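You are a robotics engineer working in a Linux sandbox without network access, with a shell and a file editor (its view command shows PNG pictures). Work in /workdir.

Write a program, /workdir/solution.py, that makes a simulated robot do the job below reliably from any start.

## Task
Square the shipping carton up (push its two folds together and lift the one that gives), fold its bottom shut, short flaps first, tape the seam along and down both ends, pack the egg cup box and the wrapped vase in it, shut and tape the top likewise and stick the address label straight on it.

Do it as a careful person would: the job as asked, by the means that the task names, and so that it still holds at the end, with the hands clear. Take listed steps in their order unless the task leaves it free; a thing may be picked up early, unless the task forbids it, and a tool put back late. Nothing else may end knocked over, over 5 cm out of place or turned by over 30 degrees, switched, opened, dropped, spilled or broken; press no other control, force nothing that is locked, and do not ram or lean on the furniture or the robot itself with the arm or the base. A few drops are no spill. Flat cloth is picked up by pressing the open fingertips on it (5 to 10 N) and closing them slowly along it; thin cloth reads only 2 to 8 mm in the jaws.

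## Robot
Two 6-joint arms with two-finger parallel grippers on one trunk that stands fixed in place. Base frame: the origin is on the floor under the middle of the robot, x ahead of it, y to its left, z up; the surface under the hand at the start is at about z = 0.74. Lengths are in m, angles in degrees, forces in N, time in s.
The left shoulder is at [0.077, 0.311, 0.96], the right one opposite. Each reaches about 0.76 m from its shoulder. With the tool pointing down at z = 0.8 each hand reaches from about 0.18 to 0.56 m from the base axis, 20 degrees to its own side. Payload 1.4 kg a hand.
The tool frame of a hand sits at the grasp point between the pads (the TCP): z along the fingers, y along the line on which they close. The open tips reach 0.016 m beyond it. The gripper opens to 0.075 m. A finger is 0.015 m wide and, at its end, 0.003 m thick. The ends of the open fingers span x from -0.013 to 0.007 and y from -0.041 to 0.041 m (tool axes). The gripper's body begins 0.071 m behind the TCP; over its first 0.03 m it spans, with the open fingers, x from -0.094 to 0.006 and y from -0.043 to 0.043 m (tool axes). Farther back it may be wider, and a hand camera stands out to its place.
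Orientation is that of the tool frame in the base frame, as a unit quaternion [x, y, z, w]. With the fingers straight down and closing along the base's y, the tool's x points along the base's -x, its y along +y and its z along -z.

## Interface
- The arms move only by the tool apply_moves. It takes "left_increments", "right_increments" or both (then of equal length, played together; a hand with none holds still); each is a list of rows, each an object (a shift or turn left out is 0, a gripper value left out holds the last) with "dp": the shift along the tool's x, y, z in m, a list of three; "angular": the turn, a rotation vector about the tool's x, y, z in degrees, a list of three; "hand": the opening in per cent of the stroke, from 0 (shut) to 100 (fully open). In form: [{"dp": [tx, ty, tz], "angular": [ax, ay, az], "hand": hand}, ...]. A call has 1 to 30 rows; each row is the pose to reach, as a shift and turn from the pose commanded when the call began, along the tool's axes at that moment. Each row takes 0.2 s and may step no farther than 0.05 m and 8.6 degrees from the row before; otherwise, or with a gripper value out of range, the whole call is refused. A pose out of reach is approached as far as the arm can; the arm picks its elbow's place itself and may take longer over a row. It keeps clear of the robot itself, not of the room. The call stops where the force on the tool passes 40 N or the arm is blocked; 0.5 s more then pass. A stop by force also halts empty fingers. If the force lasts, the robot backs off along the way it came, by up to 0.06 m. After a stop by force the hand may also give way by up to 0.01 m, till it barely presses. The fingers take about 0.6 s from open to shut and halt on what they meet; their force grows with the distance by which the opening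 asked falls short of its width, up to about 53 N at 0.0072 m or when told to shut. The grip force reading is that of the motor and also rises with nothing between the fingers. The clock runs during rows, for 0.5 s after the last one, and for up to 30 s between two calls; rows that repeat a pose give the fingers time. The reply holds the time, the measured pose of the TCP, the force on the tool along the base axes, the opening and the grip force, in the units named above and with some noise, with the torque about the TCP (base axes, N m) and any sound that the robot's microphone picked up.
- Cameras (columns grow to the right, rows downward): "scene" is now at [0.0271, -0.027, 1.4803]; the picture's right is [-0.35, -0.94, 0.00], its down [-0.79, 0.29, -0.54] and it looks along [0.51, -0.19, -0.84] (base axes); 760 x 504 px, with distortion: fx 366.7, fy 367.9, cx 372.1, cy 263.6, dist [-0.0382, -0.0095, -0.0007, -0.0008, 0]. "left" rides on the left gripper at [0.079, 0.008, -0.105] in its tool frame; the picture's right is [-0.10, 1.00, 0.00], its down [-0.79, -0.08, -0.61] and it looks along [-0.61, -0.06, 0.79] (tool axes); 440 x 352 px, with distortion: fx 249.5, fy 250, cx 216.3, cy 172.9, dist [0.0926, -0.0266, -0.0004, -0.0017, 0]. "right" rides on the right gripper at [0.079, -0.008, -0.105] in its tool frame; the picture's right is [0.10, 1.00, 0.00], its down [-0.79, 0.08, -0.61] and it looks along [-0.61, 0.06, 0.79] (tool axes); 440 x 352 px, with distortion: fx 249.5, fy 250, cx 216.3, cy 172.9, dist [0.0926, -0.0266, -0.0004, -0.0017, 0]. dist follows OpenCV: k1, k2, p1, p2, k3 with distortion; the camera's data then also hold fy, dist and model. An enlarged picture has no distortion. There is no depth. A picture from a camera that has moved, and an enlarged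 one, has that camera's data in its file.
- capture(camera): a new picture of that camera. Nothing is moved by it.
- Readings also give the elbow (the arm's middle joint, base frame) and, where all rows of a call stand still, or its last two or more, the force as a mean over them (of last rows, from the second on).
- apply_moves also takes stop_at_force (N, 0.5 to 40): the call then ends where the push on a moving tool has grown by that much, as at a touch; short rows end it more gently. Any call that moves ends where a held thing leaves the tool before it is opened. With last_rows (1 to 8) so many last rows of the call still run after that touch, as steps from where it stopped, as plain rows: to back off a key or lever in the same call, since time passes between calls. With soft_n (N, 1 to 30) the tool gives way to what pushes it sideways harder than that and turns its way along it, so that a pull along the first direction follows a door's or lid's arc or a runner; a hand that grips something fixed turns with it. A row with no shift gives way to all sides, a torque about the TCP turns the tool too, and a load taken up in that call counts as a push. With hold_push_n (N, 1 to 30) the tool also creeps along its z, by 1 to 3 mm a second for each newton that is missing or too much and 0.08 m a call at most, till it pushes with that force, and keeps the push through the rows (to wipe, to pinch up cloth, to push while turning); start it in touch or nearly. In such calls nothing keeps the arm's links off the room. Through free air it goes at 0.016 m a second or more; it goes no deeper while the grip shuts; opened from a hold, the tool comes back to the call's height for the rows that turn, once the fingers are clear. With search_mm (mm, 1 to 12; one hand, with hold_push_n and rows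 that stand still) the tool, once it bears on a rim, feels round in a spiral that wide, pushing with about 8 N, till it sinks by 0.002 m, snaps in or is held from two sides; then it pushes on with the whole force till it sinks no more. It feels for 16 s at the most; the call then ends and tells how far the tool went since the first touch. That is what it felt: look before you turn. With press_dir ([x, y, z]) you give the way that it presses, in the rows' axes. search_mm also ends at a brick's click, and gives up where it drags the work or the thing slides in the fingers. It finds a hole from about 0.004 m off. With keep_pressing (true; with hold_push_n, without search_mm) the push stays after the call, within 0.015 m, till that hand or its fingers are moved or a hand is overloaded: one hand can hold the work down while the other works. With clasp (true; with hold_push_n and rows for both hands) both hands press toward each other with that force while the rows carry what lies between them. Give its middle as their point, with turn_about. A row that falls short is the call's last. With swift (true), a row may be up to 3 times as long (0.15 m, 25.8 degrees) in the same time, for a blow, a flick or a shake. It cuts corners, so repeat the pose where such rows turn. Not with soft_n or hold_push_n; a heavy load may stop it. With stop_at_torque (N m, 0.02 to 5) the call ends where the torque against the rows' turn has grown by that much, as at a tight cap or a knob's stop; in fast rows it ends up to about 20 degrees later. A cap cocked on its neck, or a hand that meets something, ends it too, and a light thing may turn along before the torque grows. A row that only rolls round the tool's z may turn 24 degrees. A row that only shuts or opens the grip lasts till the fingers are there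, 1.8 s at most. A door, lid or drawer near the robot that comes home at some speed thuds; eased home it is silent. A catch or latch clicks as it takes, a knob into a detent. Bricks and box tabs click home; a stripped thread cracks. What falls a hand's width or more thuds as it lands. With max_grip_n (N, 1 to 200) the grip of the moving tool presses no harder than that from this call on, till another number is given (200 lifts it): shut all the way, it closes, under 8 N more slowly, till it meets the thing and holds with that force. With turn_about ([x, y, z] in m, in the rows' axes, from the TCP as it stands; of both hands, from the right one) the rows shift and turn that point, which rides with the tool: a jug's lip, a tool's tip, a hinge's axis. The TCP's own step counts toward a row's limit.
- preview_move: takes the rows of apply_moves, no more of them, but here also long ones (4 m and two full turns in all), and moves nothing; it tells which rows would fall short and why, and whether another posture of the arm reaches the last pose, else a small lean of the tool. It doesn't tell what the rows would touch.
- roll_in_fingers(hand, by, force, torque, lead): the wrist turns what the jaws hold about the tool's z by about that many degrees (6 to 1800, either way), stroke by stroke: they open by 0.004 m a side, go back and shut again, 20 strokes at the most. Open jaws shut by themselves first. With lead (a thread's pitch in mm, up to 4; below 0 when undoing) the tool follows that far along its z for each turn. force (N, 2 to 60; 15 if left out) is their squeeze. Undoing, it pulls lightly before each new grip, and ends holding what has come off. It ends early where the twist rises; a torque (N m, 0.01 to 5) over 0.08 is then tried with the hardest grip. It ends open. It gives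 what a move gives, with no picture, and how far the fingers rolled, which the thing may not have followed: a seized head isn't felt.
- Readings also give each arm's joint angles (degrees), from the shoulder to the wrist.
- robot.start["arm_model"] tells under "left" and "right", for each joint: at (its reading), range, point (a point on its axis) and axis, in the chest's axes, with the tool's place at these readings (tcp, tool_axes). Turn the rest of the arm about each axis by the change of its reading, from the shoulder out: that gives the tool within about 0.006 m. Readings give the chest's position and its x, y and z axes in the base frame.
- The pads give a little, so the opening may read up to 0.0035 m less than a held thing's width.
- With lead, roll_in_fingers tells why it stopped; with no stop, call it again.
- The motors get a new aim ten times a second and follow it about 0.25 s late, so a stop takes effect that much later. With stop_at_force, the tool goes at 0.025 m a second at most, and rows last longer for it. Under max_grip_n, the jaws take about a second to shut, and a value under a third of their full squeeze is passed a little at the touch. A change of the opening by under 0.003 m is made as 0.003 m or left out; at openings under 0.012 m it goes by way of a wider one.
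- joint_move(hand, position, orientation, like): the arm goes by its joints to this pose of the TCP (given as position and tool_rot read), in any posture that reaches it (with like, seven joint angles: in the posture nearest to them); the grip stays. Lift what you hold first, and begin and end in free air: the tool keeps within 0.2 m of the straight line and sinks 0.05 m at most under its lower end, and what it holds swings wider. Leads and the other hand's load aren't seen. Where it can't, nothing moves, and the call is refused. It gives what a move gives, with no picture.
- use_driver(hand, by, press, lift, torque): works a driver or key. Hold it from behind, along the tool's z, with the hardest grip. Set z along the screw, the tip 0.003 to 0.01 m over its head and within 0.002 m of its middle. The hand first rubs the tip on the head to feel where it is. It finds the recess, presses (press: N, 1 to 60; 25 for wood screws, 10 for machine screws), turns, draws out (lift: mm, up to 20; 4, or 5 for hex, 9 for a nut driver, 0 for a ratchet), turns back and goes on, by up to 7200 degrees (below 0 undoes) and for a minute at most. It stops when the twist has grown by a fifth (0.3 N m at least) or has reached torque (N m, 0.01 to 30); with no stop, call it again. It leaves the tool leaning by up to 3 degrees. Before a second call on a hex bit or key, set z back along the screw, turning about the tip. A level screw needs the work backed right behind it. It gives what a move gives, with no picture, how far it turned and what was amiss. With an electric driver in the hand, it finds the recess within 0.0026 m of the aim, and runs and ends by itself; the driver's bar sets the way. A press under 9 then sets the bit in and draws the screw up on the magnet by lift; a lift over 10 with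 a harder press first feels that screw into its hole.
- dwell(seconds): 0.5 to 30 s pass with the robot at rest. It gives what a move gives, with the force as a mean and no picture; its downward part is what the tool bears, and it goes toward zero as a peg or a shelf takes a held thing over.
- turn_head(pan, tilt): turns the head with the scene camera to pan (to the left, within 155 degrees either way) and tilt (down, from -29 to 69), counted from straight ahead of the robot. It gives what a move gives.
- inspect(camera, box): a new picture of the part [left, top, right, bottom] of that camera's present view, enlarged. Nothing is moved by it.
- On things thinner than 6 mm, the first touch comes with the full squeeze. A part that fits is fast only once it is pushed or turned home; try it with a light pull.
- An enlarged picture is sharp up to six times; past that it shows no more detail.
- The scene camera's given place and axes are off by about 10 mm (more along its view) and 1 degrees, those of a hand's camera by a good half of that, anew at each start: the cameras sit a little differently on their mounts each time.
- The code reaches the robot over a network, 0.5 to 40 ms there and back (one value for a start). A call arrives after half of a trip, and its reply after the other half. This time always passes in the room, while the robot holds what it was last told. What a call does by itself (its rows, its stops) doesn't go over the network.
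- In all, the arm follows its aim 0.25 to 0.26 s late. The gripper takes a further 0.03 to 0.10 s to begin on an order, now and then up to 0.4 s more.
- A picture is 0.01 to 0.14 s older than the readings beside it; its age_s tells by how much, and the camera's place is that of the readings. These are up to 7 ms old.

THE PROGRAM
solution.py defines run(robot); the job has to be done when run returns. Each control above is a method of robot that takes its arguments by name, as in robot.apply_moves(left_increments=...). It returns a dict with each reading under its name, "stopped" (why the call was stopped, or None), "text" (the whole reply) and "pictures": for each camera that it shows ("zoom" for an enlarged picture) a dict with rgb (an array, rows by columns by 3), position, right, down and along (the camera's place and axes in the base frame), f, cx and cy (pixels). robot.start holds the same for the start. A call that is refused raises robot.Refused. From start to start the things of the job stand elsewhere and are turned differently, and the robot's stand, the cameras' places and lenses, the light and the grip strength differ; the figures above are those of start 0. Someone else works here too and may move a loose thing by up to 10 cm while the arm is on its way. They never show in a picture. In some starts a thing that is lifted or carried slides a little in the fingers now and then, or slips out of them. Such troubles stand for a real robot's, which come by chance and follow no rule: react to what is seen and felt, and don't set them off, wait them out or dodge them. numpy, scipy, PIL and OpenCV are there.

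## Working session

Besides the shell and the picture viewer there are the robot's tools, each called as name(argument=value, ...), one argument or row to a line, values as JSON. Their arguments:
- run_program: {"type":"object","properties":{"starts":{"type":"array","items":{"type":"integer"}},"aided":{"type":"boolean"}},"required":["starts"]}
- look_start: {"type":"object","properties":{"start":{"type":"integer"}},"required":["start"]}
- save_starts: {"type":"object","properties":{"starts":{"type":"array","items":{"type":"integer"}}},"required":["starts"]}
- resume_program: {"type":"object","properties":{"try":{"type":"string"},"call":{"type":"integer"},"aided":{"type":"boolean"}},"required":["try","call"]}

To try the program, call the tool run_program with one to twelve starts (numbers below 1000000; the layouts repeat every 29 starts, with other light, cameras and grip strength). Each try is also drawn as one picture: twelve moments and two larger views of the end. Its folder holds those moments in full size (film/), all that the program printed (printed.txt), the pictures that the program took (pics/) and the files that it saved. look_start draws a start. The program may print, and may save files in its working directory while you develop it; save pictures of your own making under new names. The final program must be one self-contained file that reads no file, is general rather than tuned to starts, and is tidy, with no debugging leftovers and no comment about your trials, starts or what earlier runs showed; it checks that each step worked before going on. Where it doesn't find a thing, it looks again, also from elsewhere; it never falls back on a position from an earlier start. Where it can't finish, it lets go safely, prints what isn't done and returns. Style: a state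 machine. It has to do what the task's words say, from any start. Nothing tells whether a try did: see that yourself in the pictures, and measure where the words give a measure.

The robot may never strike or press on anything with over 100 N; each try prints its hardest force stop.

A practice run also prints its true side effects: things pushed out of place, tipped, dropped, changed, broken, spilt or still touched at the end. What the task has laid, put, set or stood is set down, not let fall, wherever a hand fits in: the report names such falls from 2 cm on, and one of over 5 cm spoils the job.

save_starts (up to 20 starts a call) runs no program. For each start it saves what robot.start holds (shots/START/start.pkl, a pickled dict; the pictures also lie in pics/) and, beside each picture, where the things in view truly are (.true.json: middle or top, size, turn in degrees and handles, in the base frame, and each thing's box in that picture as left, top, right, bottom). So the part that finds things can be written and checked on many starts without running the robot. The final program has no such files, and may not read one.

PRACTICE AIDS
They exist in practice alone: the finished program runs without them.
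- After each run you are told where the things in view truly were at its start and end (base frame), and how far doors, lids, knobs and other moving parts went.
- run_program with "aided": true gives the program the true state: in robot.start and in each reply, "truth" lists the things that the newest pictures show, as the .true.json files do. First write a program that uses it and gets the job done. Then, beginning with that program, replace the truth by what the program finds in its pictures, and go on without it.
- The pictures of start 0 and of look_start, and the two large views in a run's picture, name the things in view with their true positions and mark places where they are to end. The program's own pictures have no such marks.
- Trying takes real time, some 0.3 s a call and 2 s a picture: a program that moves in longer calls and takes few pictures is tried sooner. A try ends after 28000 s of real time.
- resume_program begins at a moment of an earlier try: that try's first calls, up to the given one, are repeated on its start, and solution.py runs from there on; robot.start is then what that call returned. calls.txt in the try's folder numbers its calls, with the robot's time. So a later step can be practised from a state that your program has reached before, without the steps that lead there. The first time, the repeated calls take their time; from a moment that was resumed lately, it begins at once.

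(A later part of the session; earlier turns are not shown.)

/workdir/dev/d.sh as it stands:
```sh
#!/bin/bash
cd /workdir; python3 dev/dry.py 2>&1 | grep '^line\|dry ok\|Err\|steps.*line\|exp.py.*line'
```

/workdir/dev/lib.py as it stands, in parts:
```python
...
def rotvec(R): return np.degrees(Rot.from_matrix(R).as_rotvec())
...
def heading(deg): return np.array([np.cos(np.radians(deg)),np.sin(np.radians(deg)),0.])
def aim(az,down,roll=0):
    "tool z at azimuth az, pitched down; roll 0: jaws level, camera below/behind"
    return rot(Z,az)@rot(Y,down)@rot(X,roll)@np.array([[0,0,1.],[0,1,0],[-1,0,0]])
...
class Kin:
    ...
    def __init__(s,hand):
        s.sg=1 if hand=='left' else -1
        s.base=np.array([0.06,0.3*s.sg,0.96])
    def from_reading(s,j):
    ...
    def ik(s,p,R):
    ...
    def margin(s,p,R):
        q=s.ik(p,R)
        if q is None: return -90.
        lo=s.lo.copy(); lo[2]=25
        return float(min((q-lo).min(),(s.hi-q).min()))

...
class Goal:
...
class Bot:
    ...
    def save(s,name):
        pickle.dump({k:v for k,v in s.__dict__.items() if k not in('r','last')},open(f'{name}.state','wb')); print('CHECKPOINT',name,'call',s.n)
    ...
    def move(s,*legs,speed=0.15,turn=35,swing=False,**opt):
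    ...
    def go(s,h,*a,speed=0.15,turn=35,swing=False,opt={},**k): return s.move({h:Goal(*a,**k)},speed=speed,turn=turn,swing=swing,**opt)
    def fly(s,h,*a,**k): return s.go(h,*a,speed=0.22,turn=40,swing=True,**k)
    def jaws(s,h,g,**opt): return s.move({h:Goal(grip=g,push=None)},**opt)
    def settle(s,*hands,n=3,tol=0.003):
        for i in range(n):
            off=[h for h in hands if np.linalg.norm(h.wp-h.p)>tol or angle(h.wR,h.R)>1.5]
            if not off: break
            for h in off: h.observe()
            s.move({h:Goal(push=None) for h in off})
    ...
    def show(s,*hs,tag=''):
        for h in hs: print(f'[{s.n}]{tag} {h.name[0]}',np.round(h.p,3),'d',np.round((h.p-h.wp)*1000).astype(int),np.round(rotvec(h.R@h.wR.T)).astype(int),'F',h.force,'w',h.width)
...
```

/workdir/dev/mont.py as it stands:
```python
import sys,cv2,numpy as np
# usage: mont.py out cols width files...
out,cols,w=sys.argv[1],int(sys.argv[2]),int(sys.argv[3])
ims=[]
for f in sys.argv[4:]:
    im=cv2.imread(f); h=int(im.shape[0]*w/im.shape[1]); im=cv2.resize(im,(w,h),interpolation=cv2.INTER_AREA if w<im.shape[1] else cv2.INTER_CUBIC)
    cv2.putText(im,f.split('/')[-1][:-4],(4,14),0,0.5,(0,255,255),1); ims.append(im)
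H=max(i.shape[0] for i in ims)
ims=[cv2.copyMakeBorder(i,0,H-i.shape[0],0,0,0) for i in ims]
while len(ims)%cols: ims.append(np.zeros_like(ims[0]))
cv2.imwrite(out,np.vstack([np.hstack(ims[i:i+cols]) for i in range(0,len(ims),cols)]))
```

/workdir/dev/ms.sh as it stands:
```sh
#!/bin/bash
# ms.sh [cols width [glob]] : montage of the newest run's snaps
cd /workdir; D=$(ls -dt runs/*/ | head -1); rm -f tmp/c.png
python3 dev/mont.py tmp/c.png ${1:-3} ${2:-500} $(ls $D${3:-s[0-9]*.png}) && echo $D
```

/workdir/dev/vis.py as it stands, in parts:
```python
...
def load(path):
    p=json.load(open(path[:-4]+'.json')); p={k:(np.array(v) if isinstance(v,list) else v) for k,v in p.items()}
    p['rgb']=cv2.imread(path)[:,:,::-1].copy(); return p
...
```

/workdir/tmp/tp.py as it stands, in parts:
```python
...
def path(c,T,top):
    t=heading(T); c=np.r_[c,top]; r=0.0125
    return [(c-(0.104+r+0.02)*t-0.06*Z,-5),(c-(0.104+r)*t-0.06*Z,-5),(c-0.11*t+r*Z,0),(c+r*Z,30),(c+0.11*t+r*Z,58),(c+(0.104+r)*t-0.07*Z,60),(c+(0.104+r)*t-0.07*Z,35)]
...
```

resume_program(
  try="074_start0",
  call=582,
  aided=true,
)

```text
start 0: the program ran to its end; ended at 904 s after 12 calls; force stops 0; side effects: none; picture: runs/077_start0/film.png
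truly, at the start (base frame, m): shipping carton middle [0.418, -0.008, 0.742], turned -100.0 degrees; egg cup box middle [0.435, 0.176, 0.763], turned -57.0 degrees; shipping carton inside top [0.372, 0.001, 0.813], turned -100.0 degrees; wrapped vase middle [0.605, 0.137, 0.762], turned 7.0 degrees; address label middle [0.317, -0.351, 0.815], turned -76.0 degrees; shipping carton back bottom flap middle [0.305, -0.129, 0.751], turned to 0.0 degrees (shut 90.0, open 0.0); shipping carton back wall middle [0.393, -0.146, 0.751], turned to 178.0 degrees (shut 90.0, open 0.0); shipping carton front bottom flap middle [0.331, 0.008, 0.742], turned to 0.0 degrees (shut 90.0, open 0.0); shipping carton left bottom flap middle [0.34, 0.037, 0.748], turned to 0.0 degrees (shut 90.0, open 0.0); shipping carton back top flap middle [0.48, -0.162, 0.751], turned to 0.0 degrees (shut 90.0, open 0.0); label feeder middle [0.342, -0.344, 0.777], turned -76.0 degrees; shipping carton left wall middle [0.424, 0.022, 0.748], turned to 2.0 degrees (shut 90.0, open 0.0); shipping carton front top flap middle [0.506, -0.024, 0.742], turned to 0.0 degrees (shut 90.0, open 0.0); shipping carton left top flap middle [0.507, 0.006, 0.748], turned to 0.0 degrees (shut 90.0, open 0.0); red tape gun middle [0.593, -0.413, 0.769], turned 114.0 degrees
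truly, at the end (base frame, m): shipping carton middle [0.378, -0.023, 0.795], turned 147.0 degrees; address label middle [0.317, -0.351, 0.815], turned -76.0 degrees; shipping carton left top flap middle [0.472, 0.001, 0.844], turned to 90.0 degrees (shut 90.0, open 0.0); leaflet middle [0.8, 0.016, 0.873], turned -88.0 degrees; shipping carton right top flap middle [0.361, 0.073, 0.844], turned to 90.1 degrees (shut 90.0, open 0.0); shipping carton front top flap middle [0.397, 0.007, 0.848], turned to 90.3 degrees (shut 90.0, open 0.0); red tape gun middle [0.601, -0.377, 0.769], turned 113.0 degrees; shipping carton back top flap middle [0.436, 0.068, 0.848], turned to 90.3 degrees (shut 90.0, open 0.0); shipping carton right wall middle [0.331, 0.093, 0.795], turned to 89.6 degrees (shut 90.0, open 0.0); label feeder middle [0.342, -0.344, 0.777], turned -76.0 degrees; word stamp middle [1.04, -0.16, 0.889], turned -175.0 degrees
truly, parts that move: shipping carton back bottom flap turns from 90 (shut) to 0 (open) degrees: 0 at the start, 0 to 0 on the way, 0 at the end; shipping carton back wall turns from 90 (shut) to 0 (open) degrees: 178 at the start, 90.4 to 178 on the way, 90.4 at the end; shipping carton front bottom flap turns from 90 (shut) to 0 (open) degrees: 0 at the start, 0 to 0 on the way, 0 at the end; shipping carton left bottom flap turns from 90 (shut) to 0 (open) degrees: 0 at the start, 0 to 0 on the way, 0 at the end; shipping carton back top flap turns from 90 (shut) to 0 (open) degrees: 0 at the start, 0 to 90.4 on the way, 90.3 at the end; shipping carton left wall turns from 90 (shut) to 0 (open) degrees: 2 at the start, 2 to 89.6 on the way, 89.6 at the end; shipping carton front top flap turns from 90 (shut) to 0 (open) degrees: 0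 at the start, 0 to 90.3 on the way, 90.3 at the end; shipping carton left top flap turns from 90 (shut) to 0 (open) degrees: 0 at the start, 0 to 90.2 on the way, 90 at the end
```

```bash
cd /workdir; dev/ms.sh 2 760
```

```text
runs/077_start0/
```

View /workdir/tmp/c.png

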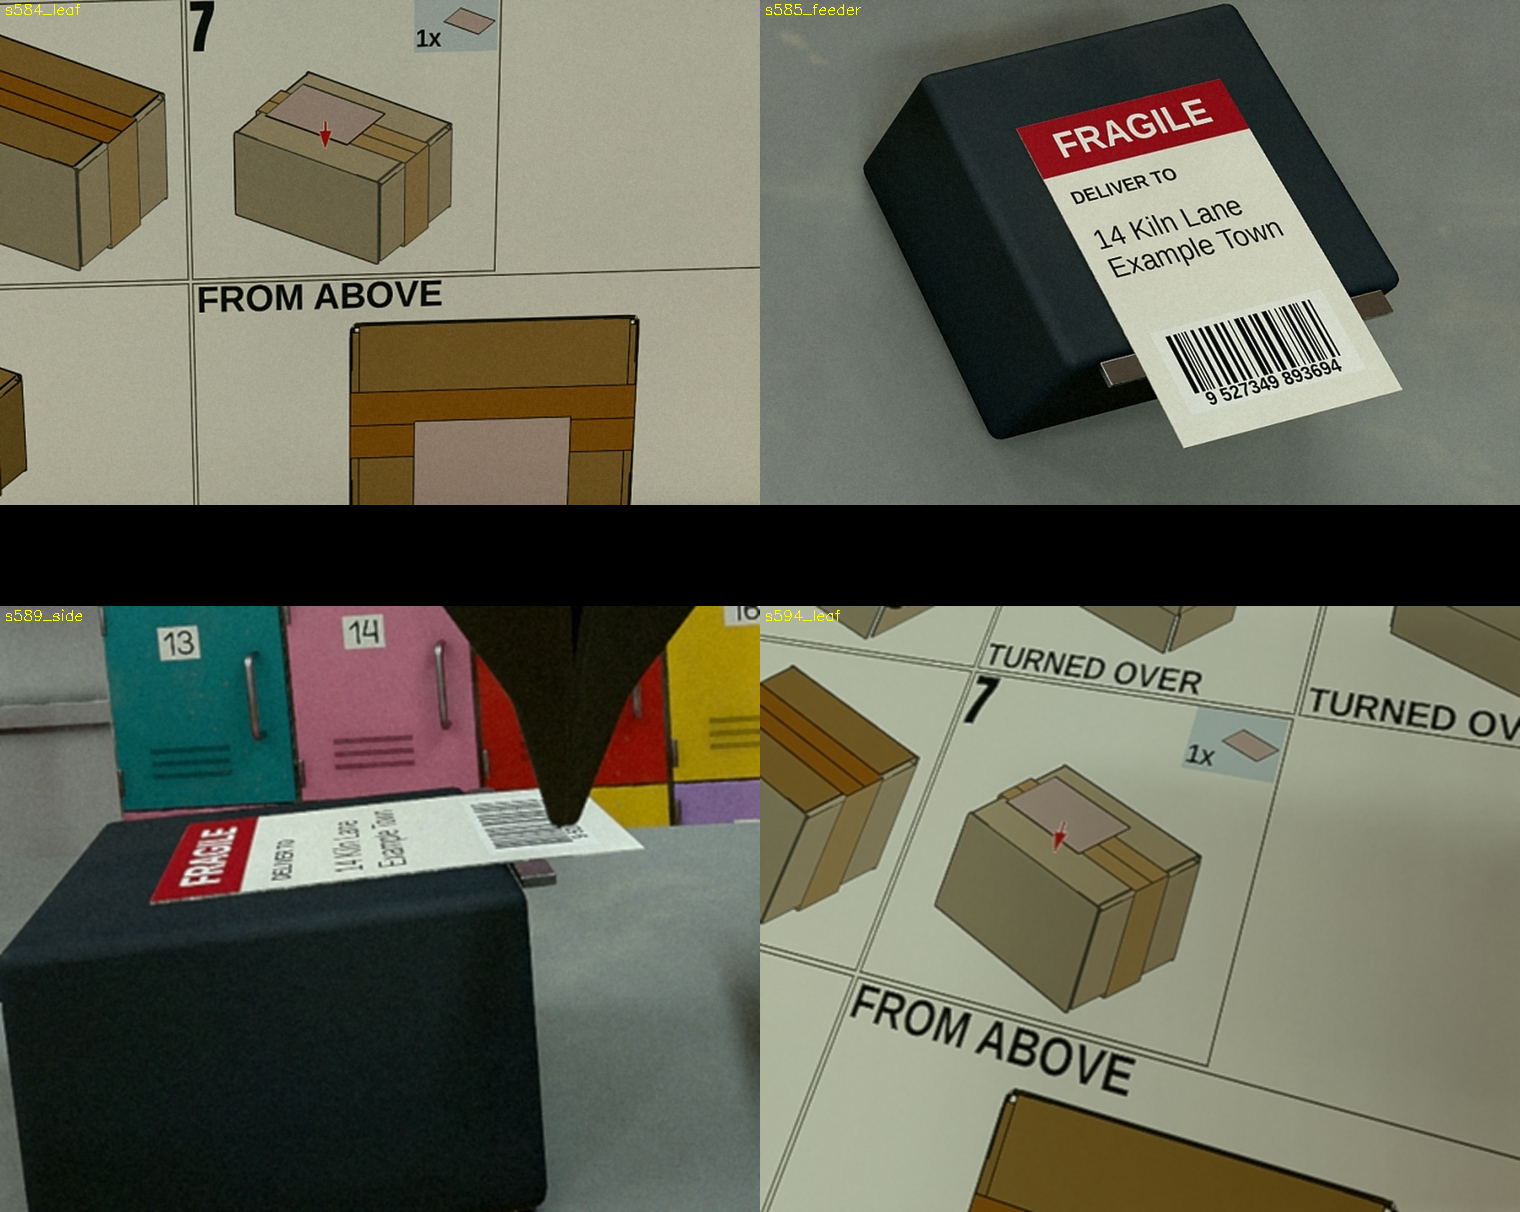

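```bash
cd /workdir; cat >> dev/steps3.py <<'E'
def label_frame(b):
    t=b.truth['address label']; a=heading(t['yaw']+90); return np.array(t['centre']),a,np.cross(Z,a),t['yaw']+90
E
cat > dev/exp.py <<'E'
from steps3 import *
def run(robot):
    b=Bot(robot,'/workdir/runs/074_start0/taped2.state'); L,R=b.L,b.R
    b.fly(R,[0.3,-0.6,1.05],aim(-45,55))
    o,a,n,yaw=label_frame(b); M=aim(-60,15,90); p=o-0.045*a+0.022*n; z=M[:,2]
    def rep(t): b.snap(t,L.at(TIP)+0.03*a,0.25); b.hsnap(t,'left'); b.show(L); print(b.tr('address label'))
    b.fly(L,[0.3,0.0,1.0],aim(-50,30,90),50); b.go(L,p-0.06*z+0.01*Z,M,at=TIP); b.settle(L); b.track({L:Goal(p-0.02*z,at=TIP)},{L:Goal(p,at=TIP)},speed=0.05); b.settle(L,tol=0.002); rep('at')
    b.save('atlabel')
    b.jaws(L,0,max_grip_n=20); rep('shut')
    b.track({L:Goal(p+0.015*Z,at=TIP)},speed=0.03); rep('lift')
    b.track({L:Goal(p+0.04*Z,at=TIP)},speed=0.03); rep('lift')
    b.track({L:Goal(p+0.08*Z,at=TIP)},speed=0.03); rep('lift')
    b.track({L:Goal(p+0.13*Z,at=TIP)},speed=0.03); rep('lift')
E
dev/d.sh
```

```text
dry ok
```

resume_program(
  try="074_start0",
  call=582,
  aided=true,
)

```text
start 0: the program ran to its end; ended at 912 s after 28 calls; force stops 0; side effects: none; picture: runs/078_start0/film.png
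truly, at the start (base frame, m): shipping carton middle [0.418, -0.008, 0.742], turned -100.0 degrees; egg cup box middle [0.435, 0.176, 0.763], turned -57.0 degrees; shipping carton inside top [0.372, 0.001, 0.813], turned -100.0 degrees; wrapped vase middle [0.605, 0.137, 0.762], turned 7.0 degrees; address label middle [0.317, -0.351, 0.815], turned -76.0 degrees; shipping carton back bottom flap middle [0.305, -0.129, 0.751], turned to 0.0 degrees (shut 90.0, open 0.0); shipping carton back wall middle [0.393, -0.146, 0.751], turned to 178.0 degrees (shut 90.0, open 0.0); shipping carton front bottom flap middle [0.331, 0.008, 0.742], turned to 0.0 degrees (shut 90.0, open 0.0); shipping carton left bottom flap middle [0.34, 0.037, 0.748], turned to 0.0 degrees (shut 90.0, open 0.0); shipping carton back top flap middle [0.48, -0.162, 0.751], turned to 0.0 degrees (shut 90.0, open 0.0); label feeder middle [0.342, -0.344, 0.777], turned -76.0 degrees; shipping carton left wall middle [0.424, 0.022, 0.748], turned to 2.0 degrees (shut 90.0, open 0.0); shipping carton front top flap middle [0.506, -0.024, 0.742], turned to 0.0 degrees (shut 90.0, open 0.0); shipping carton left top flap middle [0.507, 0.006, 0.748], turned to 0.0 degrees (shut 90.0, open 0.0); red tape gun middle [0.593, -0.413, 0.769], turned 114.0 degrees
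truly, at the end (base frame, m): shipping carton middle [0.378, -0.023, 0.795], turned 147.0 degrees; address label middle [0.317, -0.351, 0.815], turned -76.0 degrees; label feeder middle [0.342, -0.344, 0.777], turned -76.0 degrees; shipping carton front top flap middle [0.397, 0.007, 0.848], turned to 90.3 degrees (shut 90.0, open 0.0); shipping carton left top flap middle [0.472, 0.001, 0.844], turned to 90.0 degrees (shut 90.0, open 0.0); shipping carton right top flap middle [0.361, 0.073, 0.844], turned to 90.1 degrees (shut 90.0, open 0.0); shipping carton right wall middle [0.331, 0.093, 0.795], turned to 89.6 degrees (shut 90.0, open 0.0); red tape gun middle [0.601, -0.377, 0.769], turned 113.0 degrees; shipping carton back top flap middle [0.436, 0.068, 0.848], turned to 90.3 degrees (shut 90.0, open 0.0)
truly, parts that move: shipping carton back bottom flap turns from 90 (shut) to 0 (open) degrees: 0 at the start, 0 to 0 on the way, 0 at the end; shipping carton back wall turns from 90 (shut) to 0 (open) degrees: 178 at the start, 90.4 to 178 on the way, 90.4 at the end; shipping carton front bottom flap turns from 90 (shut) to 0 (open) degrees: 0 at the start, 0 to 0 on the way, 0 at the end; shipping carton left bottom flap turns from 90 (shut) to 0 (open) degrees: 0 at the start, 0 to 0 on the way, 0 at the end; shipping carton back top flap turns from 90 (shut) to 0 (open) degrees: 0 at the start, 0 to 90.3 on the way, 90.3 at the end; shipping carton left wall turns from 90 (shut) to 0 (open) degrees: 2 at the start, 2 to 89.6 on the way, 89.6 at the end; shipping carton front top flap turns from 90 (shut) to 0 (open) degrees: 0 at the start, 0 to 90.3 on the way, 90.3 at the end; shipping carton left top flap turns from 90 (shut) to 0 (open) degrees: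 0 at the start, 0 to 90 on the way, 90 at the end
!! limit left [-93. 125.  32. -65.  27.  93.]
[595] l [ 0.252 -0.266  0.921] d [ -8  62 102] [-1  0  0] F [-0.7  1.6 -0.2] w 0.0379
{'centre': [0.317, -0.351, 0.815], 'yaw': -76.0, 'tilt': 0, 'foot_top_z': [0.814, 0.816], 'size': [0.076, 0.114, 0.0]}
CHECKPOINT atlabel call 595
[598] l [ 0.253 -0.265  0.921] d [ -7  62 102] [-1  0  1] F [-0.3  1.3  1.3] w 0.0
{'centre': [0.317, -0.351, 0.815], 'yaw': -76.0, 'tilt': 0, 'foot_top_z': [0.814, 0.816], 'size': [0.076, 0.114, 0.0]}
!! limit left [-91. 139.  -3. -43.  23.  93.]
[601] l [ 0.249 -0.269  0.919] d [-11  58  85] [ 0  0 -1] F [0.3 2.2 0.3] w 0.0
{'centre': [0.317, -0.351, 0.815], 'yaw': -76.0, 'tilt': 0, 'foot_top_z': [0.814, 0.816], 'size': [0.076, 0.114, 0.0]}
[604] l [ 0.25  -0.263  0.907] d [-11  64  48] [3 0 0] F [-0.7  2.7  1.1] w 0.0
{'centre': [0.317, -0.351, 0.815], 'yaw': -76.0, 'tilt': 0, 'foot_top_z': [0.814, 0.816], 'size': [0.076, 0.114, 0.0]}
!! limit left [-91. 129.  -1. -35.  24.  92.]
[607] l [ 0.249 -0.257  0.891] d [-11  70  -8] [8 1 0] F [0.2 2.4 0.1] w 0.0
{'centre': [0.317, -0.351, 0.815], 'yaw': -76.0, 'tilt': 0, 'foot_top_z': [0.814, 0.816], 'size': [0.076, 0.114, 0.0]}
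[610] l [ 0.248 -0.254  0.885] d [-12  73 -64] [9 1 0] F [-0.1  2.8  0.6] w 0.0
{'centre': [0.317, -0.351, 0.815], 'yaw': -76.0, 'tilt': 0, 'foot_top_z': [0.814, 0.816], 'size': [0.076, 0.114, 0.0]}
```

```bash
cd /workdir; dev/ms.sh 4 440
```

```text
runs/078_start0/
```

View /workdir/tmp/c.png

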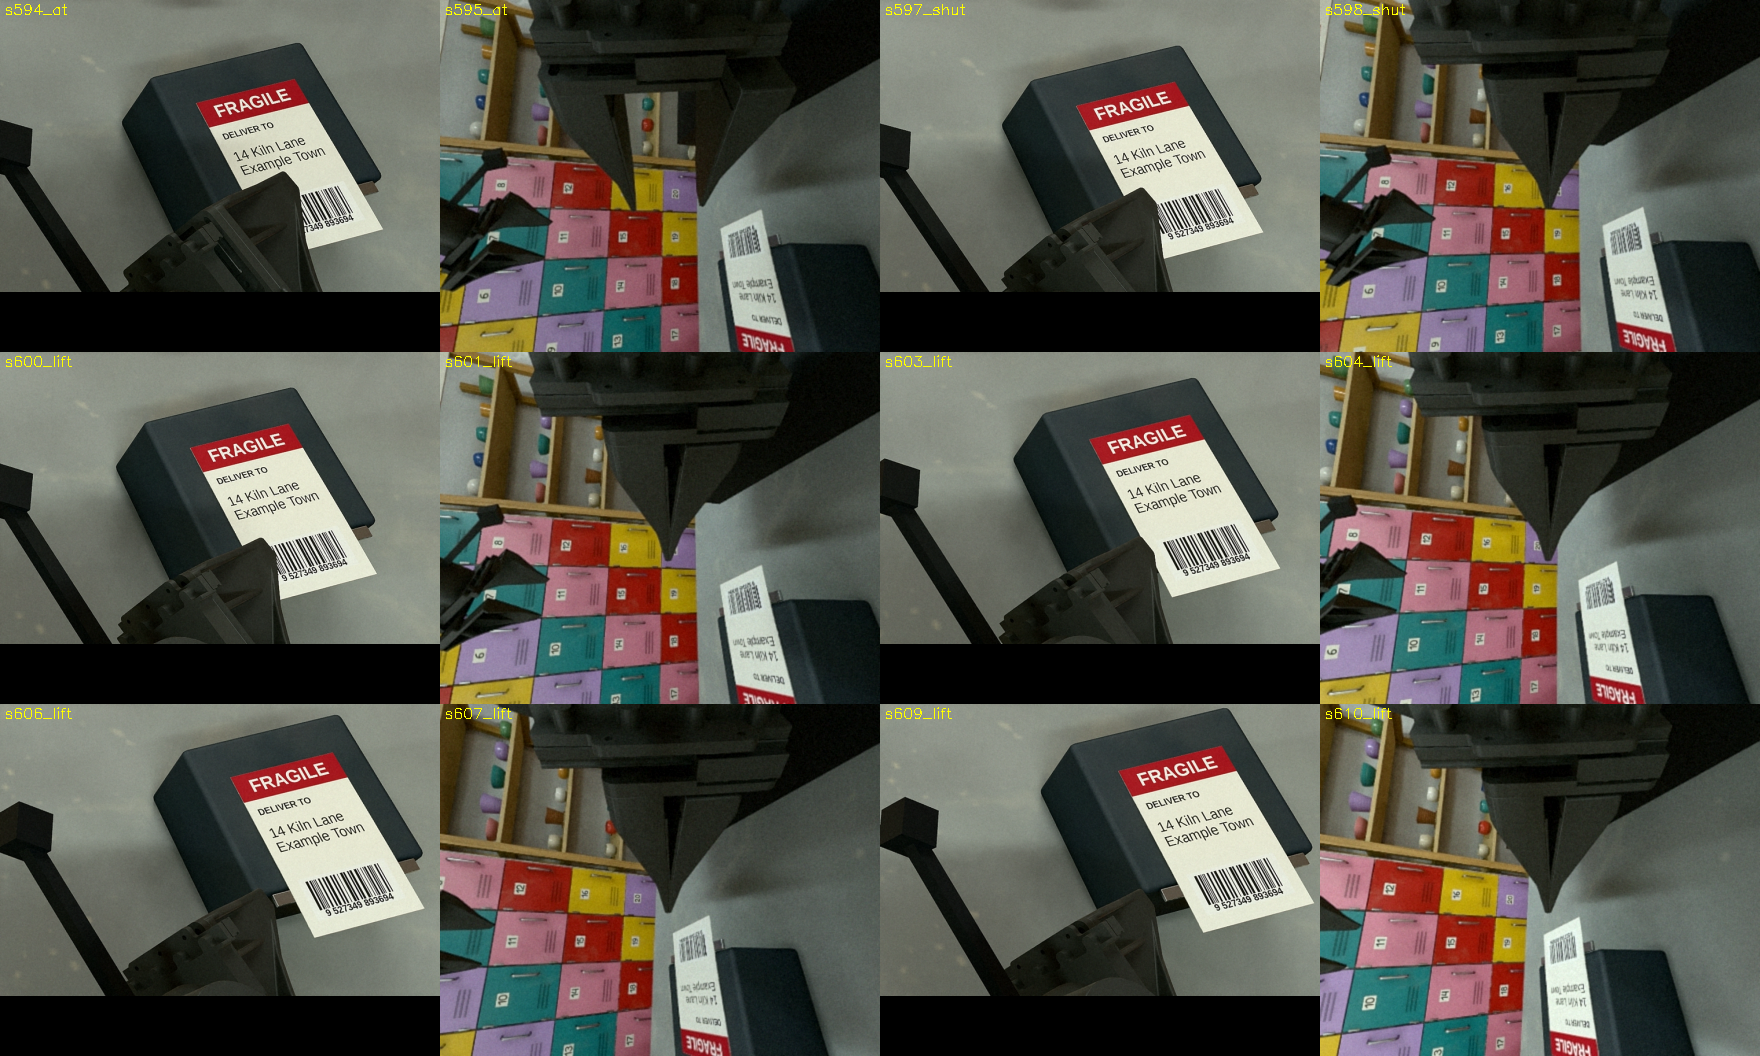

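```bash
cd /workdir; cat >> dev/lib.py <<'E'
def _preview(s,h,*poses):
    inc=[{'dp':(h.cR.T@(p-h.cp)).tolist(),'angular':rotvec(h.cR.T@R).tolist()} for p,R in poses]
    return s.r.preview_move(**{h.name+'_increments':inc})
Bot.preview=_preview
E
cat > dev/exp.py <<'E'
from steps3 import *
def run(robot):
    b=Bot(robot,'/workdir/runs/074_start0/taped2.state'); L,R=b.L,b.R
    b.fly(R,[0.4,-0.45,1.0],aim(-20,55,90))
    o,a,n,yaw=label_frame(b)
    b.fly(L,[0.35,0.0,1.0],aim(-50,30,90),50)
    p=o-0.045*a+0.022*n
    for az,dn in((-60,15),(-75,15),(-90,15),(-75,35)):
        M=aim(az,dn,90); r=b.preview(L,(p-M@TIP,M)); print('L',az,dn,L.ik(p-M@TIP,M).round(),r['text'][:330] if az==-60 else r['text'][:200])
    p=o-0.045*a
    for az,dn in((14,40),(14,50),(14,60),(-20,40),(45,45)):
        M=aim(az,dn,90); r=b.preview(R,(p-M@TIP,M)); print('R',az,dn,R.ik(p-M@TIP,M),r['text'][:160])
E
```

```text
(no output)
```

resume_program(
  try="074_start0",
  call=582,
  aided=true,
)

```text
start 0: the program ran to its end; ended at 895 s after 11 calls; force stops 0; side effects: none; picture: runs/079_start0/film.png
truly, at the start (base frame, m): shipping carton middle [0.418, -0.008, 0.742], turned -100.0 degrees; egg cup box middle [0.435, 0.176, 0.763], turned -57.0 degrees; shipping carton inside top [0.372, 0.001, 0.813], turned -100.0 degrees; wrapped vase middle [0.605, 0.137, 0.762], turned 7.0 degrees; address label middle [0.317, -0.351, 0.815], turned -76.0 degrees; shipping carton back bottom flap middle [0.305, -0.129, 0.751], turned to 0.0 degrees (shut 90.0, open 0.0); shipping carton back wall middle [0.393, -0.146, 0.751], turned to 178.0 degrees (shut 90.0, open 0.0); shipping carton front bottom flap middle [0.331, 0.008, 0.742], turned to 0.0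 degrees (shut 90.0, open 0.0); shipping carton left bottom flap middle [0.34, 0.037, 0.748], turned to 0.0 degrees (shut 90.0, open 0.0); shipping carton back top flap middle [0.48, -0.162, 0.751], turned to 0.0 degrees (shut 90.0, open 0.0); label feeder middle [0.342, -0.344, 0.777], turned -76.0 degrees; shipping carton left wall middle [0.424, 0.022, 0.748], turned to 2.0 degrees (shut 90.0, open 0.0); shipping carton front top flap middle [0.506, -0.024, 0.742], turned to 0.0 degrees (shut 90.0, open 0.0); shipping carton left top flap middle [0.507, 0.006, 0.748], turned to 0.0 degrees (shut 90.0, open 0.0); red tape gun middle [0.593, -0.413, 0.769], turned 114.0 degrees
truly, at the end (base frame, m): shipping carton middle [0.378, -0.023, 0.795], turned 147.0 degrees; address label middle [0.317, -0.351, 0.815], turned -76.0 degrees; shipping carton front top flap middle [0.397, 0.007, 0.848], turned to 90.3 degrees (shut 90.0, open 0.0); shipping carton right top flap middle [0.361, 0.073, 0.844], turned to 90.1 degrees (shut 90.0, open 0.0); shipping carton back top flap middle [0.436, 0.068, 0.848], turned to 90.3 degrees (shut 90.0, open 0.0); shipping carton left top flap middle [0.472, 0.001, 0.844], turned to 90.0 degrees (shut 90.0, open 0.0); shipping carton right wall middle [0.331, 0.093, 0.795], turned to 89.6 degrees (shut 90.0, open 0.0); label feeder middle [0.342, -0.344, 0.777], turned -76.0 degrees; shipping carton back wall middle [0.455, 0.098, 0.795], turned to 90.4 degrees (shut 90.0, open 0.0); shipping carton left wall middle [0.502, -0.018, 0.795], turned to 89.6 degrees (shut 90.0, open 0.0); shipping carton right bottom flap middle [0.361, 0.073, 0.745], turned to 89.7 degrees (shut 90.0, open 0.0); red tape gun middle [0.601, -0.377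, 0.769], turned 113.0 degrees
truly, parts that move: shipping carton back bottom flap turns from 90 (shut) to 0 (open) degrees: 0 at the start, 0 to 0 on the way, 0 at the end; shipping carton back wall turns from 90 (shut) to 0 (open) degrees: 178 at the start, 90.4 to 178 on the way, 90.4 at the end; shipping carton front bottom flap turns from 90 (shut) to 0 (open) degrees: 0 at the start, 0 to 0 on the way, 0 at the end; shipping carton left bottom flap turns from 90 (shut) to 0 (open) degrees: 0 at the start, 0 to 0 on the way, 0 at the end; shipping carton back top flap turns from 90 (shut) to 0 (open) degrees: 0 at the start, 0 to 90.3 on the way, 90.3 at the end; shipping carton left wall turns from 90 (shut) to 0 (open) degrees: 2 at the start, 2 to 89.6 on the way, 89.6 at the end; shipping carton front top flap turns from 90 (shut) to 0 (open) degrees: 0 at the start, 0 to 90.3 on the way, 90.3 at the end; shipping carton left top flap turns from 90 (shut) to 0 (open) degrees: 0 at the start, 0 to 90 on the way, 90 at the end
L -60 15 [-81.  68.  80. -42.  20.  84.] left hand would fall short: row 1 (row 1: the arm would meet the robot's body; short by 0.121 m and 6.0 degrees; no clear posture reaches the last pose from here)
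L -75 15 [-76.  65.  88. -48.   1.  90.] left hand would fall short: row 1 (row 1: the arm would meet the robot's body; short by 0.091 m and 7.0 degrees; no clear posture reaches the last pose from here; it does with the tool turned by [-2.0
L -90 15 [-71.  64.  89. -48. -19.  95.] left hand would fall short: row 1 (row 1: the arm would meet the robot's body; short by 0.012 m and 1.0 degrees; no clear posture reaches the last pose from here; it does with the tool turned by [15.0
L -75 35 [-76.  60.  76. -10.   1.  89.] left hand would fall short: row 1 (row 1: the arm would meet the robot's body; short by 0.071 m and 5.0 degrees; no clear posture reaches the last pose from here; it does with the tool turned by [-2.0
R 14 40 [-57.4276  -0.1605 165.8517  -6.4768  46.5646  27.5971] every row is in reach
R 14 50 [-50.3389  -6.2291 161.7677   4.4918  35.4077  32.0943] every row is in reach
R 14 60 [-43.0669  -7.6988 156.361   13.9116  24.8127  36.7949] every row is in reach
R -20 40 [-39.6135 -30.3015 189.0006 -27.005   14.9005  77.0986] right hand would fall short: row 1 (row 1: joint 3 at its end (1 is at the shoulder); short by 0.053 m and 3.0 degrees; no clear posture reaches the last pose f
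R 45 45 [-50.2403  15.152  140.0168  30.0498  44.761   -7.3904] every row is in reach
```

```bash
cd /workdir
cat > tmp/t.py <<'E'
import sys; sys.path.insert(0,'/workdir/dev')
from lib import *
R=Kin('right'); R.hi=R.hi.copy(); R.hi[0]=68
for k in range(29):
    T={t['name']:t for t in json.load(open(f'/workdir/shots/{k}/pics/000_scene.true.json'))['things']}
    t=T['address label']; yaw=t['yaw']+90; a=heading(yaw); p=np.array(t['centre'])-0.042*a
    out=[]
    for roll in(90,-90):
        best=None
        for dn in range(0,70,5):
            M=aim(yaw,dn,roll)
            if min(R.margin(p-M@TIP,M),R.margin(p-M@TIP-0.025*a,M))>5: best=(dn,R.ik(p-M@TIP,M).round().astype(int).tolist()); break
        out.append(best)
    print(k,p[:2].round(2),yaw,out)
E
python3 tmp/t.py
```

```text
0 [ 0.28 -0.36] 14.0 [(10, [-70, 44, 169, -62, 79, 30]), None]
1 [ 0.39 -0.3 ] -4.0 [(45, [-11, 4, 164, -33, 5, 85]), (45, [13, 5, 162, -31, -12, -77])]
2 [ 0.42 -0.3 ] 24.0 [(20, [-27, 39, 155, -74, 47, 67]), (35, [-6, 17, 164, -52, 24, -108])]
3 [ 0.41 -0.25] -4.0 [(40, [5, 11, 164, -45, -7, 96]), (25, [29, 34, 163, -78, -30, -74])]
4 [ 0.31 -0.23] -32.0 [None, (20, [56, 29, 146, 1, -70, -5])]
5 [ 0.36 -0.31] 21.0 [(25, [-34, 29, 167, -67, 48, 59]), (55, [-2, -7, 162, -7, 13, -109])]
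6 [ 0.3  -0.36] 12.0 [(30, [-55, 14, 170, -39, 53, 41]), None]
7 [ 0.34 -0.27] -11.0 [(55, [3, -12, 165, -8, -8, 101]), (40, [34, 5, 167, -32, -33, -58])]
8 [ 0.47 -0.32] -7.0 [(25, [-11, 35, 157, -77, 4, 88]), (25, [9, 35, 154, -74, -14, -83])]
9 [ 0.42 -0.35] 12.0 [(20, [-32, 40, 157, -80, 41, 71]), (35, [-10, 18, 165, -55, 18, -103])]
10 [ 0.38 -0.26] -16.0 [(50, [9, -2, 163, -17, -16, 110]), (20, [38, 39, 164, -81, -50, -64])]
11 [ 0.33 -0.26] -20.0 [None, (15, [50, 44, 167, -83, -66, -54])]
12 [ 0.36 -0.24] -27.0 [None, (10, [50, 46, 154, -73, -73, -54])]
13 [ 0.39 -0.3 ] 2.0 [(45, [-12, 5, 162, -31, 10, 80]), (45, [12, 5, 163, -32, -7, -83])]
14 [ 0.4  -0.31] 32.0 [(15, [-33, 43, 153, -73, 61, 60]), None]
15 [ 0.32 -0.31] -8.0 [(60, [-14, -15, 163, 1, 3, 85]), (55, [17, -12, 165, -6, -14, -69])]
16 [ 0.41 -0.35] 9.0 [(25, [-33, 32, 161, -71, 37, 69]), (40, [-9, 10, 165, -43, 13, -102])]
17 [ 0.41 -0.3 ] -19.0 [(45, [-1, 6, 161, -30, -13, 103]), (25, [24, 32, 161, -71, -38, -69])]
18 [ 0.34 -0.32] -4.0 [(55, [-19, -8, 162, -9, 8, 78]), (55, [9, -8, 163, -9, -7, -79])]
19 [ 0.33 -0.35] -18.0 [(60, [-20, -11, 161, 0, 1, 89]), (50, [10, -7, 166, -16, -18, -68])]
20 [ 0.32 -0.31] -16.0 [(60, [-11, -18, 165, 3, -2, 94]), (55, [19, -10, 163, -3, -19, -60])]
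21 [ 0.31 -0.28] 17.0 [(55, [-18, -11, 164, -3, 19, 60]), (65, [13, -15, 161, 10, 2, -93])]
22 [ 0.44 -0.29] -2.0 [(30, [-8, 27, 163, -70, 5, 87]), (30, [15, 27, 161, -66, -15, -81])]
23 [ 0.46 -0.22] 6.0 [(30, [5, 28, 157, -65, 0, 90]), (25, [26, 35, 155, -74, -18, -81])]
24 [ 0.31 -0.25] -25.0 [None, (20, [55, 27, 162, -35, -68, -28])]
25 [ 0.37 -0.32] -13.0 [(55, [-10, -5, 160, -10, -1, 92]), (45, [16, 3, 163, -27, -20, -68])]
26 [ 0.45 -0.22] -2.0 [(30, [9, 27, 161, -67, -10, 96]), (25, [29, 34, 154, -70, -28, -76])]
27 [ 0.34 -0.27] 4.0 [(55, [-6, -8, 163, -9, 6, 82]), (55, [22, -6, 161, -9, -10, -76])]
28 [ 0.31 -0.27] 19.0 [(55, [-17, -11, 164, -2, 20, 59]), (65, [15, -17, 162, 10, 2, -94])]
```

```bash
cd /workdir; sed -i 's/        s.base=np.array(\[0.06,0.3\*s.sg,0.96\])/        s.base=np.array([0.06,0.3*s.sg,0.96]); s.lo=s.lo.copy(); s.hi=s.hi.copy()\n        if s.sg>0: s.lo[0]=-69\n        else: s.hi[0]=69/' dev/lib.py; cat > dev/exp.py <<'E'
from steps3 import *
def run(robot):
    b=Bot(robot,'/workdir/runs/074_start0/taped2.state'); L,R=b.L,b.R
    o,a,n,yaw=label_frame(b); M=aim(yaw,45,90); edge=o-0.057*a; z=M[:,2]; print(M[:,1])
    low=lambda w,d=0.018:np.array([0,-w/2*np.sign(M[2,1]),0.016-d])
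    def rep(t): b.snap(t,o+0.03*Z,0.25); b.hzoom(t,'left',o+0.02*Z-0.02*a,0.2); b.show(R); print(b.tr('address label'))
    b.move({L:Goal([0.33,-0.13,0.9],aim(-85,50)),R:Goal(edge+0.1*Z,M,40,at=low(0.03))},swing=True,speed=0.22,turn=40)
    b.go(R,edge-0.015*a+0.02*Z,at=low(0.03)); b.settle(R); b.track({R:Goal(edge-0.008*a-0.005*Z,at=low(0.03))},{R:Goal(edge-0.005*Z,at=low(0.03))},speed=0.04); b.settle(R,tol=0.002); rep('at')
    b.save('atlabel')
    b.track({R:Goal(edge+0.005*Z,at=low(0.03))},speed=0.03); rep('touch')
    b.move(*[{R:Goal(edge+dz*Z,grip=w/0.075*100,at=low(w))} for w,dz in((0.02,0.008),(0.01,0.011),(0,0.014))],speed=0.02,max_grip_n=20); b.jaws(R,0); rep('shut')
    for dz in(0.04,0.08,0.12,0.15):
        b.track({R:Goal(edge+dz*Z+0.25*dz*a,at=low(0))},speed=0.03); rep('lift')
E
dev/d.sh
```

```text
dry ok
```

resume_program(
  try="074_start0",
  call=582,
  aided=true,
)

```text
start 0: the program ran to its end; ended at 908 s after 36 calls; force stops 0; side effects: parcel label is still touched; picture: runs/080_start0/film.png
truly, at the start (base frame, m): shipping carton middle [0.418, -0.008, 0.742], turned -100.0 degrees; egg cup box middle [0.435, 0.176, 0.763], turned -57.0 degrees; shipping carton inside top [0.372, 0.001, 0.813], turned -100.0 degrees; wrapped vase middle [0.605, 0.137, 0.762], turned 7.0 degrees; address label middle [0.317, -0.351, 0.815], turned -76.0 degrees; shipping carton back bottom flap middle [0.305, -0.129, 0.751], turned to 0.0 degrees (shut 90.0, open 0.0); shipping carton back wall middle [0.393, -0.146, 0.751], turned to 178.0 degrees (shut 90.0, open 0.0); shipping carton front bottom flap middle [0.331, 0.008, 0.742], turned to 0.0 degrees (shut 90.0, open 0.0); shipping carton left bottom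 flap middle [0.34, 0.037, 0.748], turned to 0.0 degrees (shut 90.0, open 0.0); shipping carton back top flap middle [0.48, -0.162, 0.751], turned to 0.0 degrees (shut 90.0, open 0.0); label feeder middle [0.342, -0.344, 0.777], turned -76.0 degrees; shipping carton left wall middle [0.424, 0.022, 0.748], turned to 2.0 degrees (shut 90.0, open 0.0); shipping carton front top flap middle [0.506, -0.024, 0.742], turned to 0.0 degrees (shut 90.0, open 0.0); shipping carton left top flap middle [0.507, 0.006, 0.748], turned to 0.0 degrees (shut 90.0, open 0.0); red tape gun middle [0.593, -0.413, 0.769], turned 114.0 degrees
truly, at the end (base frame, m): shipping carton middle [0.378, -0.023, 0.795], turned 147.0 degrees; address label middle [0.331, -0.349, 0.91], turned -74.0 degrees; shipping carton front top flap middle [0.397, 0.007, 0.848], turned to 90.3 degrees (shut 90.0, open 0.0); label feeder middle [0.342, -0.344, 0.777], turned -76.0 degrees; shipping carton right top flap middle [0.361, 0.073, 0.844], turned to 90.1 degrees (shut 90.0, open 0.0); shipping carton back top flap middle [0.436, 0.068, 0.848], turned to 90.3 degrees (shut 90.0, open 0.0); shipping carton right wall middle [0.331, 0.093, 0.795], turned to 89.6 degrees (shut 90.0, open 0.0); red tape gun middle [0.601, -0.377, 0.769], turned 113.0 degrees
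truly, parts that move: shipping carton back bottom flap turns from 90 (shut) to 0 (open) degrees: 0 at the start, 0 to 0 on the way, 0 at the end; shipping carton back wall turns from 90 (shut) to 0 (open) degrees: 178 at the start, 90.4 to 178 on the way, 90.4 at the end; shipping carton front bottom flap turns from 90 (shut) to 0 (open) degrees: 0 at the start, 0 to 0 on the way, 0 at the end; shipping carton left bottom flap turns from 90 (shut) to 0 (open) degrees: 0 at the start, 0 to 0 on the way, 0 at the end; shipping carton back top flap turns from 90 (shut) to 0 (open) degrees: 0 at the start, 0 to 90.3 on the way, 90.3 at the end; shipping carton left wall turns from 90 (shut) to 0 (open) degrees: 2 at the start, 2 to 89.6 on the way, 89.6 at the end; shipping carton front top flap turns from 90 (shut) to 0 (open) degrees: 0 at the start, 0 to 90.3 on the way, 90.3 at the end; shipping carton left top flap turns from 90 (shut) to 0 (open) degrees: 0 at the start, 0 to 90 on the way, 90 at the end
[0.6861 0.1711 0.7071]
[593] r [ 0.274 -0.363  0.821] d [ 0 -1  2] [-1  0  0] F [ 1.  -0.4 -1.3] w 0.03
{'centre': [0.317, -0.351, 0.815], 'yaw': -76.0, 'tilt': 0, 'foot_top_z': [0.814, 0.816], 'size': [0.076, 0.114, 0.0]}
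CHECKPOINT atlabel call 593
[597] r [ 0.273 -0.362  0.829] d [ 0 -1  0] [-1  0  0] F [ 0.8  0.2 -0.8] w 0.03
{'centre': [0.317, -0.351, 0.815], 'yaw': -76.0, 'tilt': 0, 'foot_top_z': [0.814, 0.816], 'size': [0.076, 0.114, 0.0]}
[602] r [ 0.264 -0.364  0.828] d [1 1 1] [0 0 0] F [-1.3 -1.1  0.8] w 0.0031
{'centre': [0.317, -0.351, 0.817], 'yaw': -76.0, 'tilt': 0, 'foot_top_z': [0.815, 0.819], 'size': [0.076, 0.114, 0.0]}
[606] r [ 0.272 -0.362  0.854] d [-1  0  0] [0 0 0] F [-0.7 -0.6 -1.2] w 0.0
{'centre': [0.32, -0.349, 0.831], 'yaw': -74.0, 'tilt': 5, 'foot_top_z': [0.815, 0.847], 'size': [0.076, 0.114, 0.0]}
[610] r [ 0.28  -0.358  0.895] d [-2  1  1] [0 0 0] F [-0.1 -0.5 -1. ] w 0.0
{'centre': [0.322, -0.348, 0.851], 'yaw': -74.0, 'tilt': 39, 'foot_top_z': [0.815, 0.888], 'size': [0.076, 0.114, 0.0]}
[614] r [ 0.29  -0.356  0.935] d [-2  1  1] [0 0 0] F [-0.1 -0.7 -1.6] w 0.0
{'centre': [0.324, -0.35, 0.882], 'yaw': -74.0, 'tilt': 54, 'foot_top_z': [0.836, 0.928], 'size': [0.076, 0.114, 0.0]}
[618] r [ 0.298 -0.355  0.963] d [-2  1 -1] [0 0 0] F [-0.5 -0.9 -1.9] w 0.0
{'centre': [0.331, -0.349, 0.91], 'yaw': -74.0, 'tilt': 54, 'foot_top_z': [0.864, 0.957], 'size': [0.076, 0.114, 0.0]}
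```

```bash
cd /workdir; dev/ms.sh 4 440
```

```text
runs/080_start0/
```

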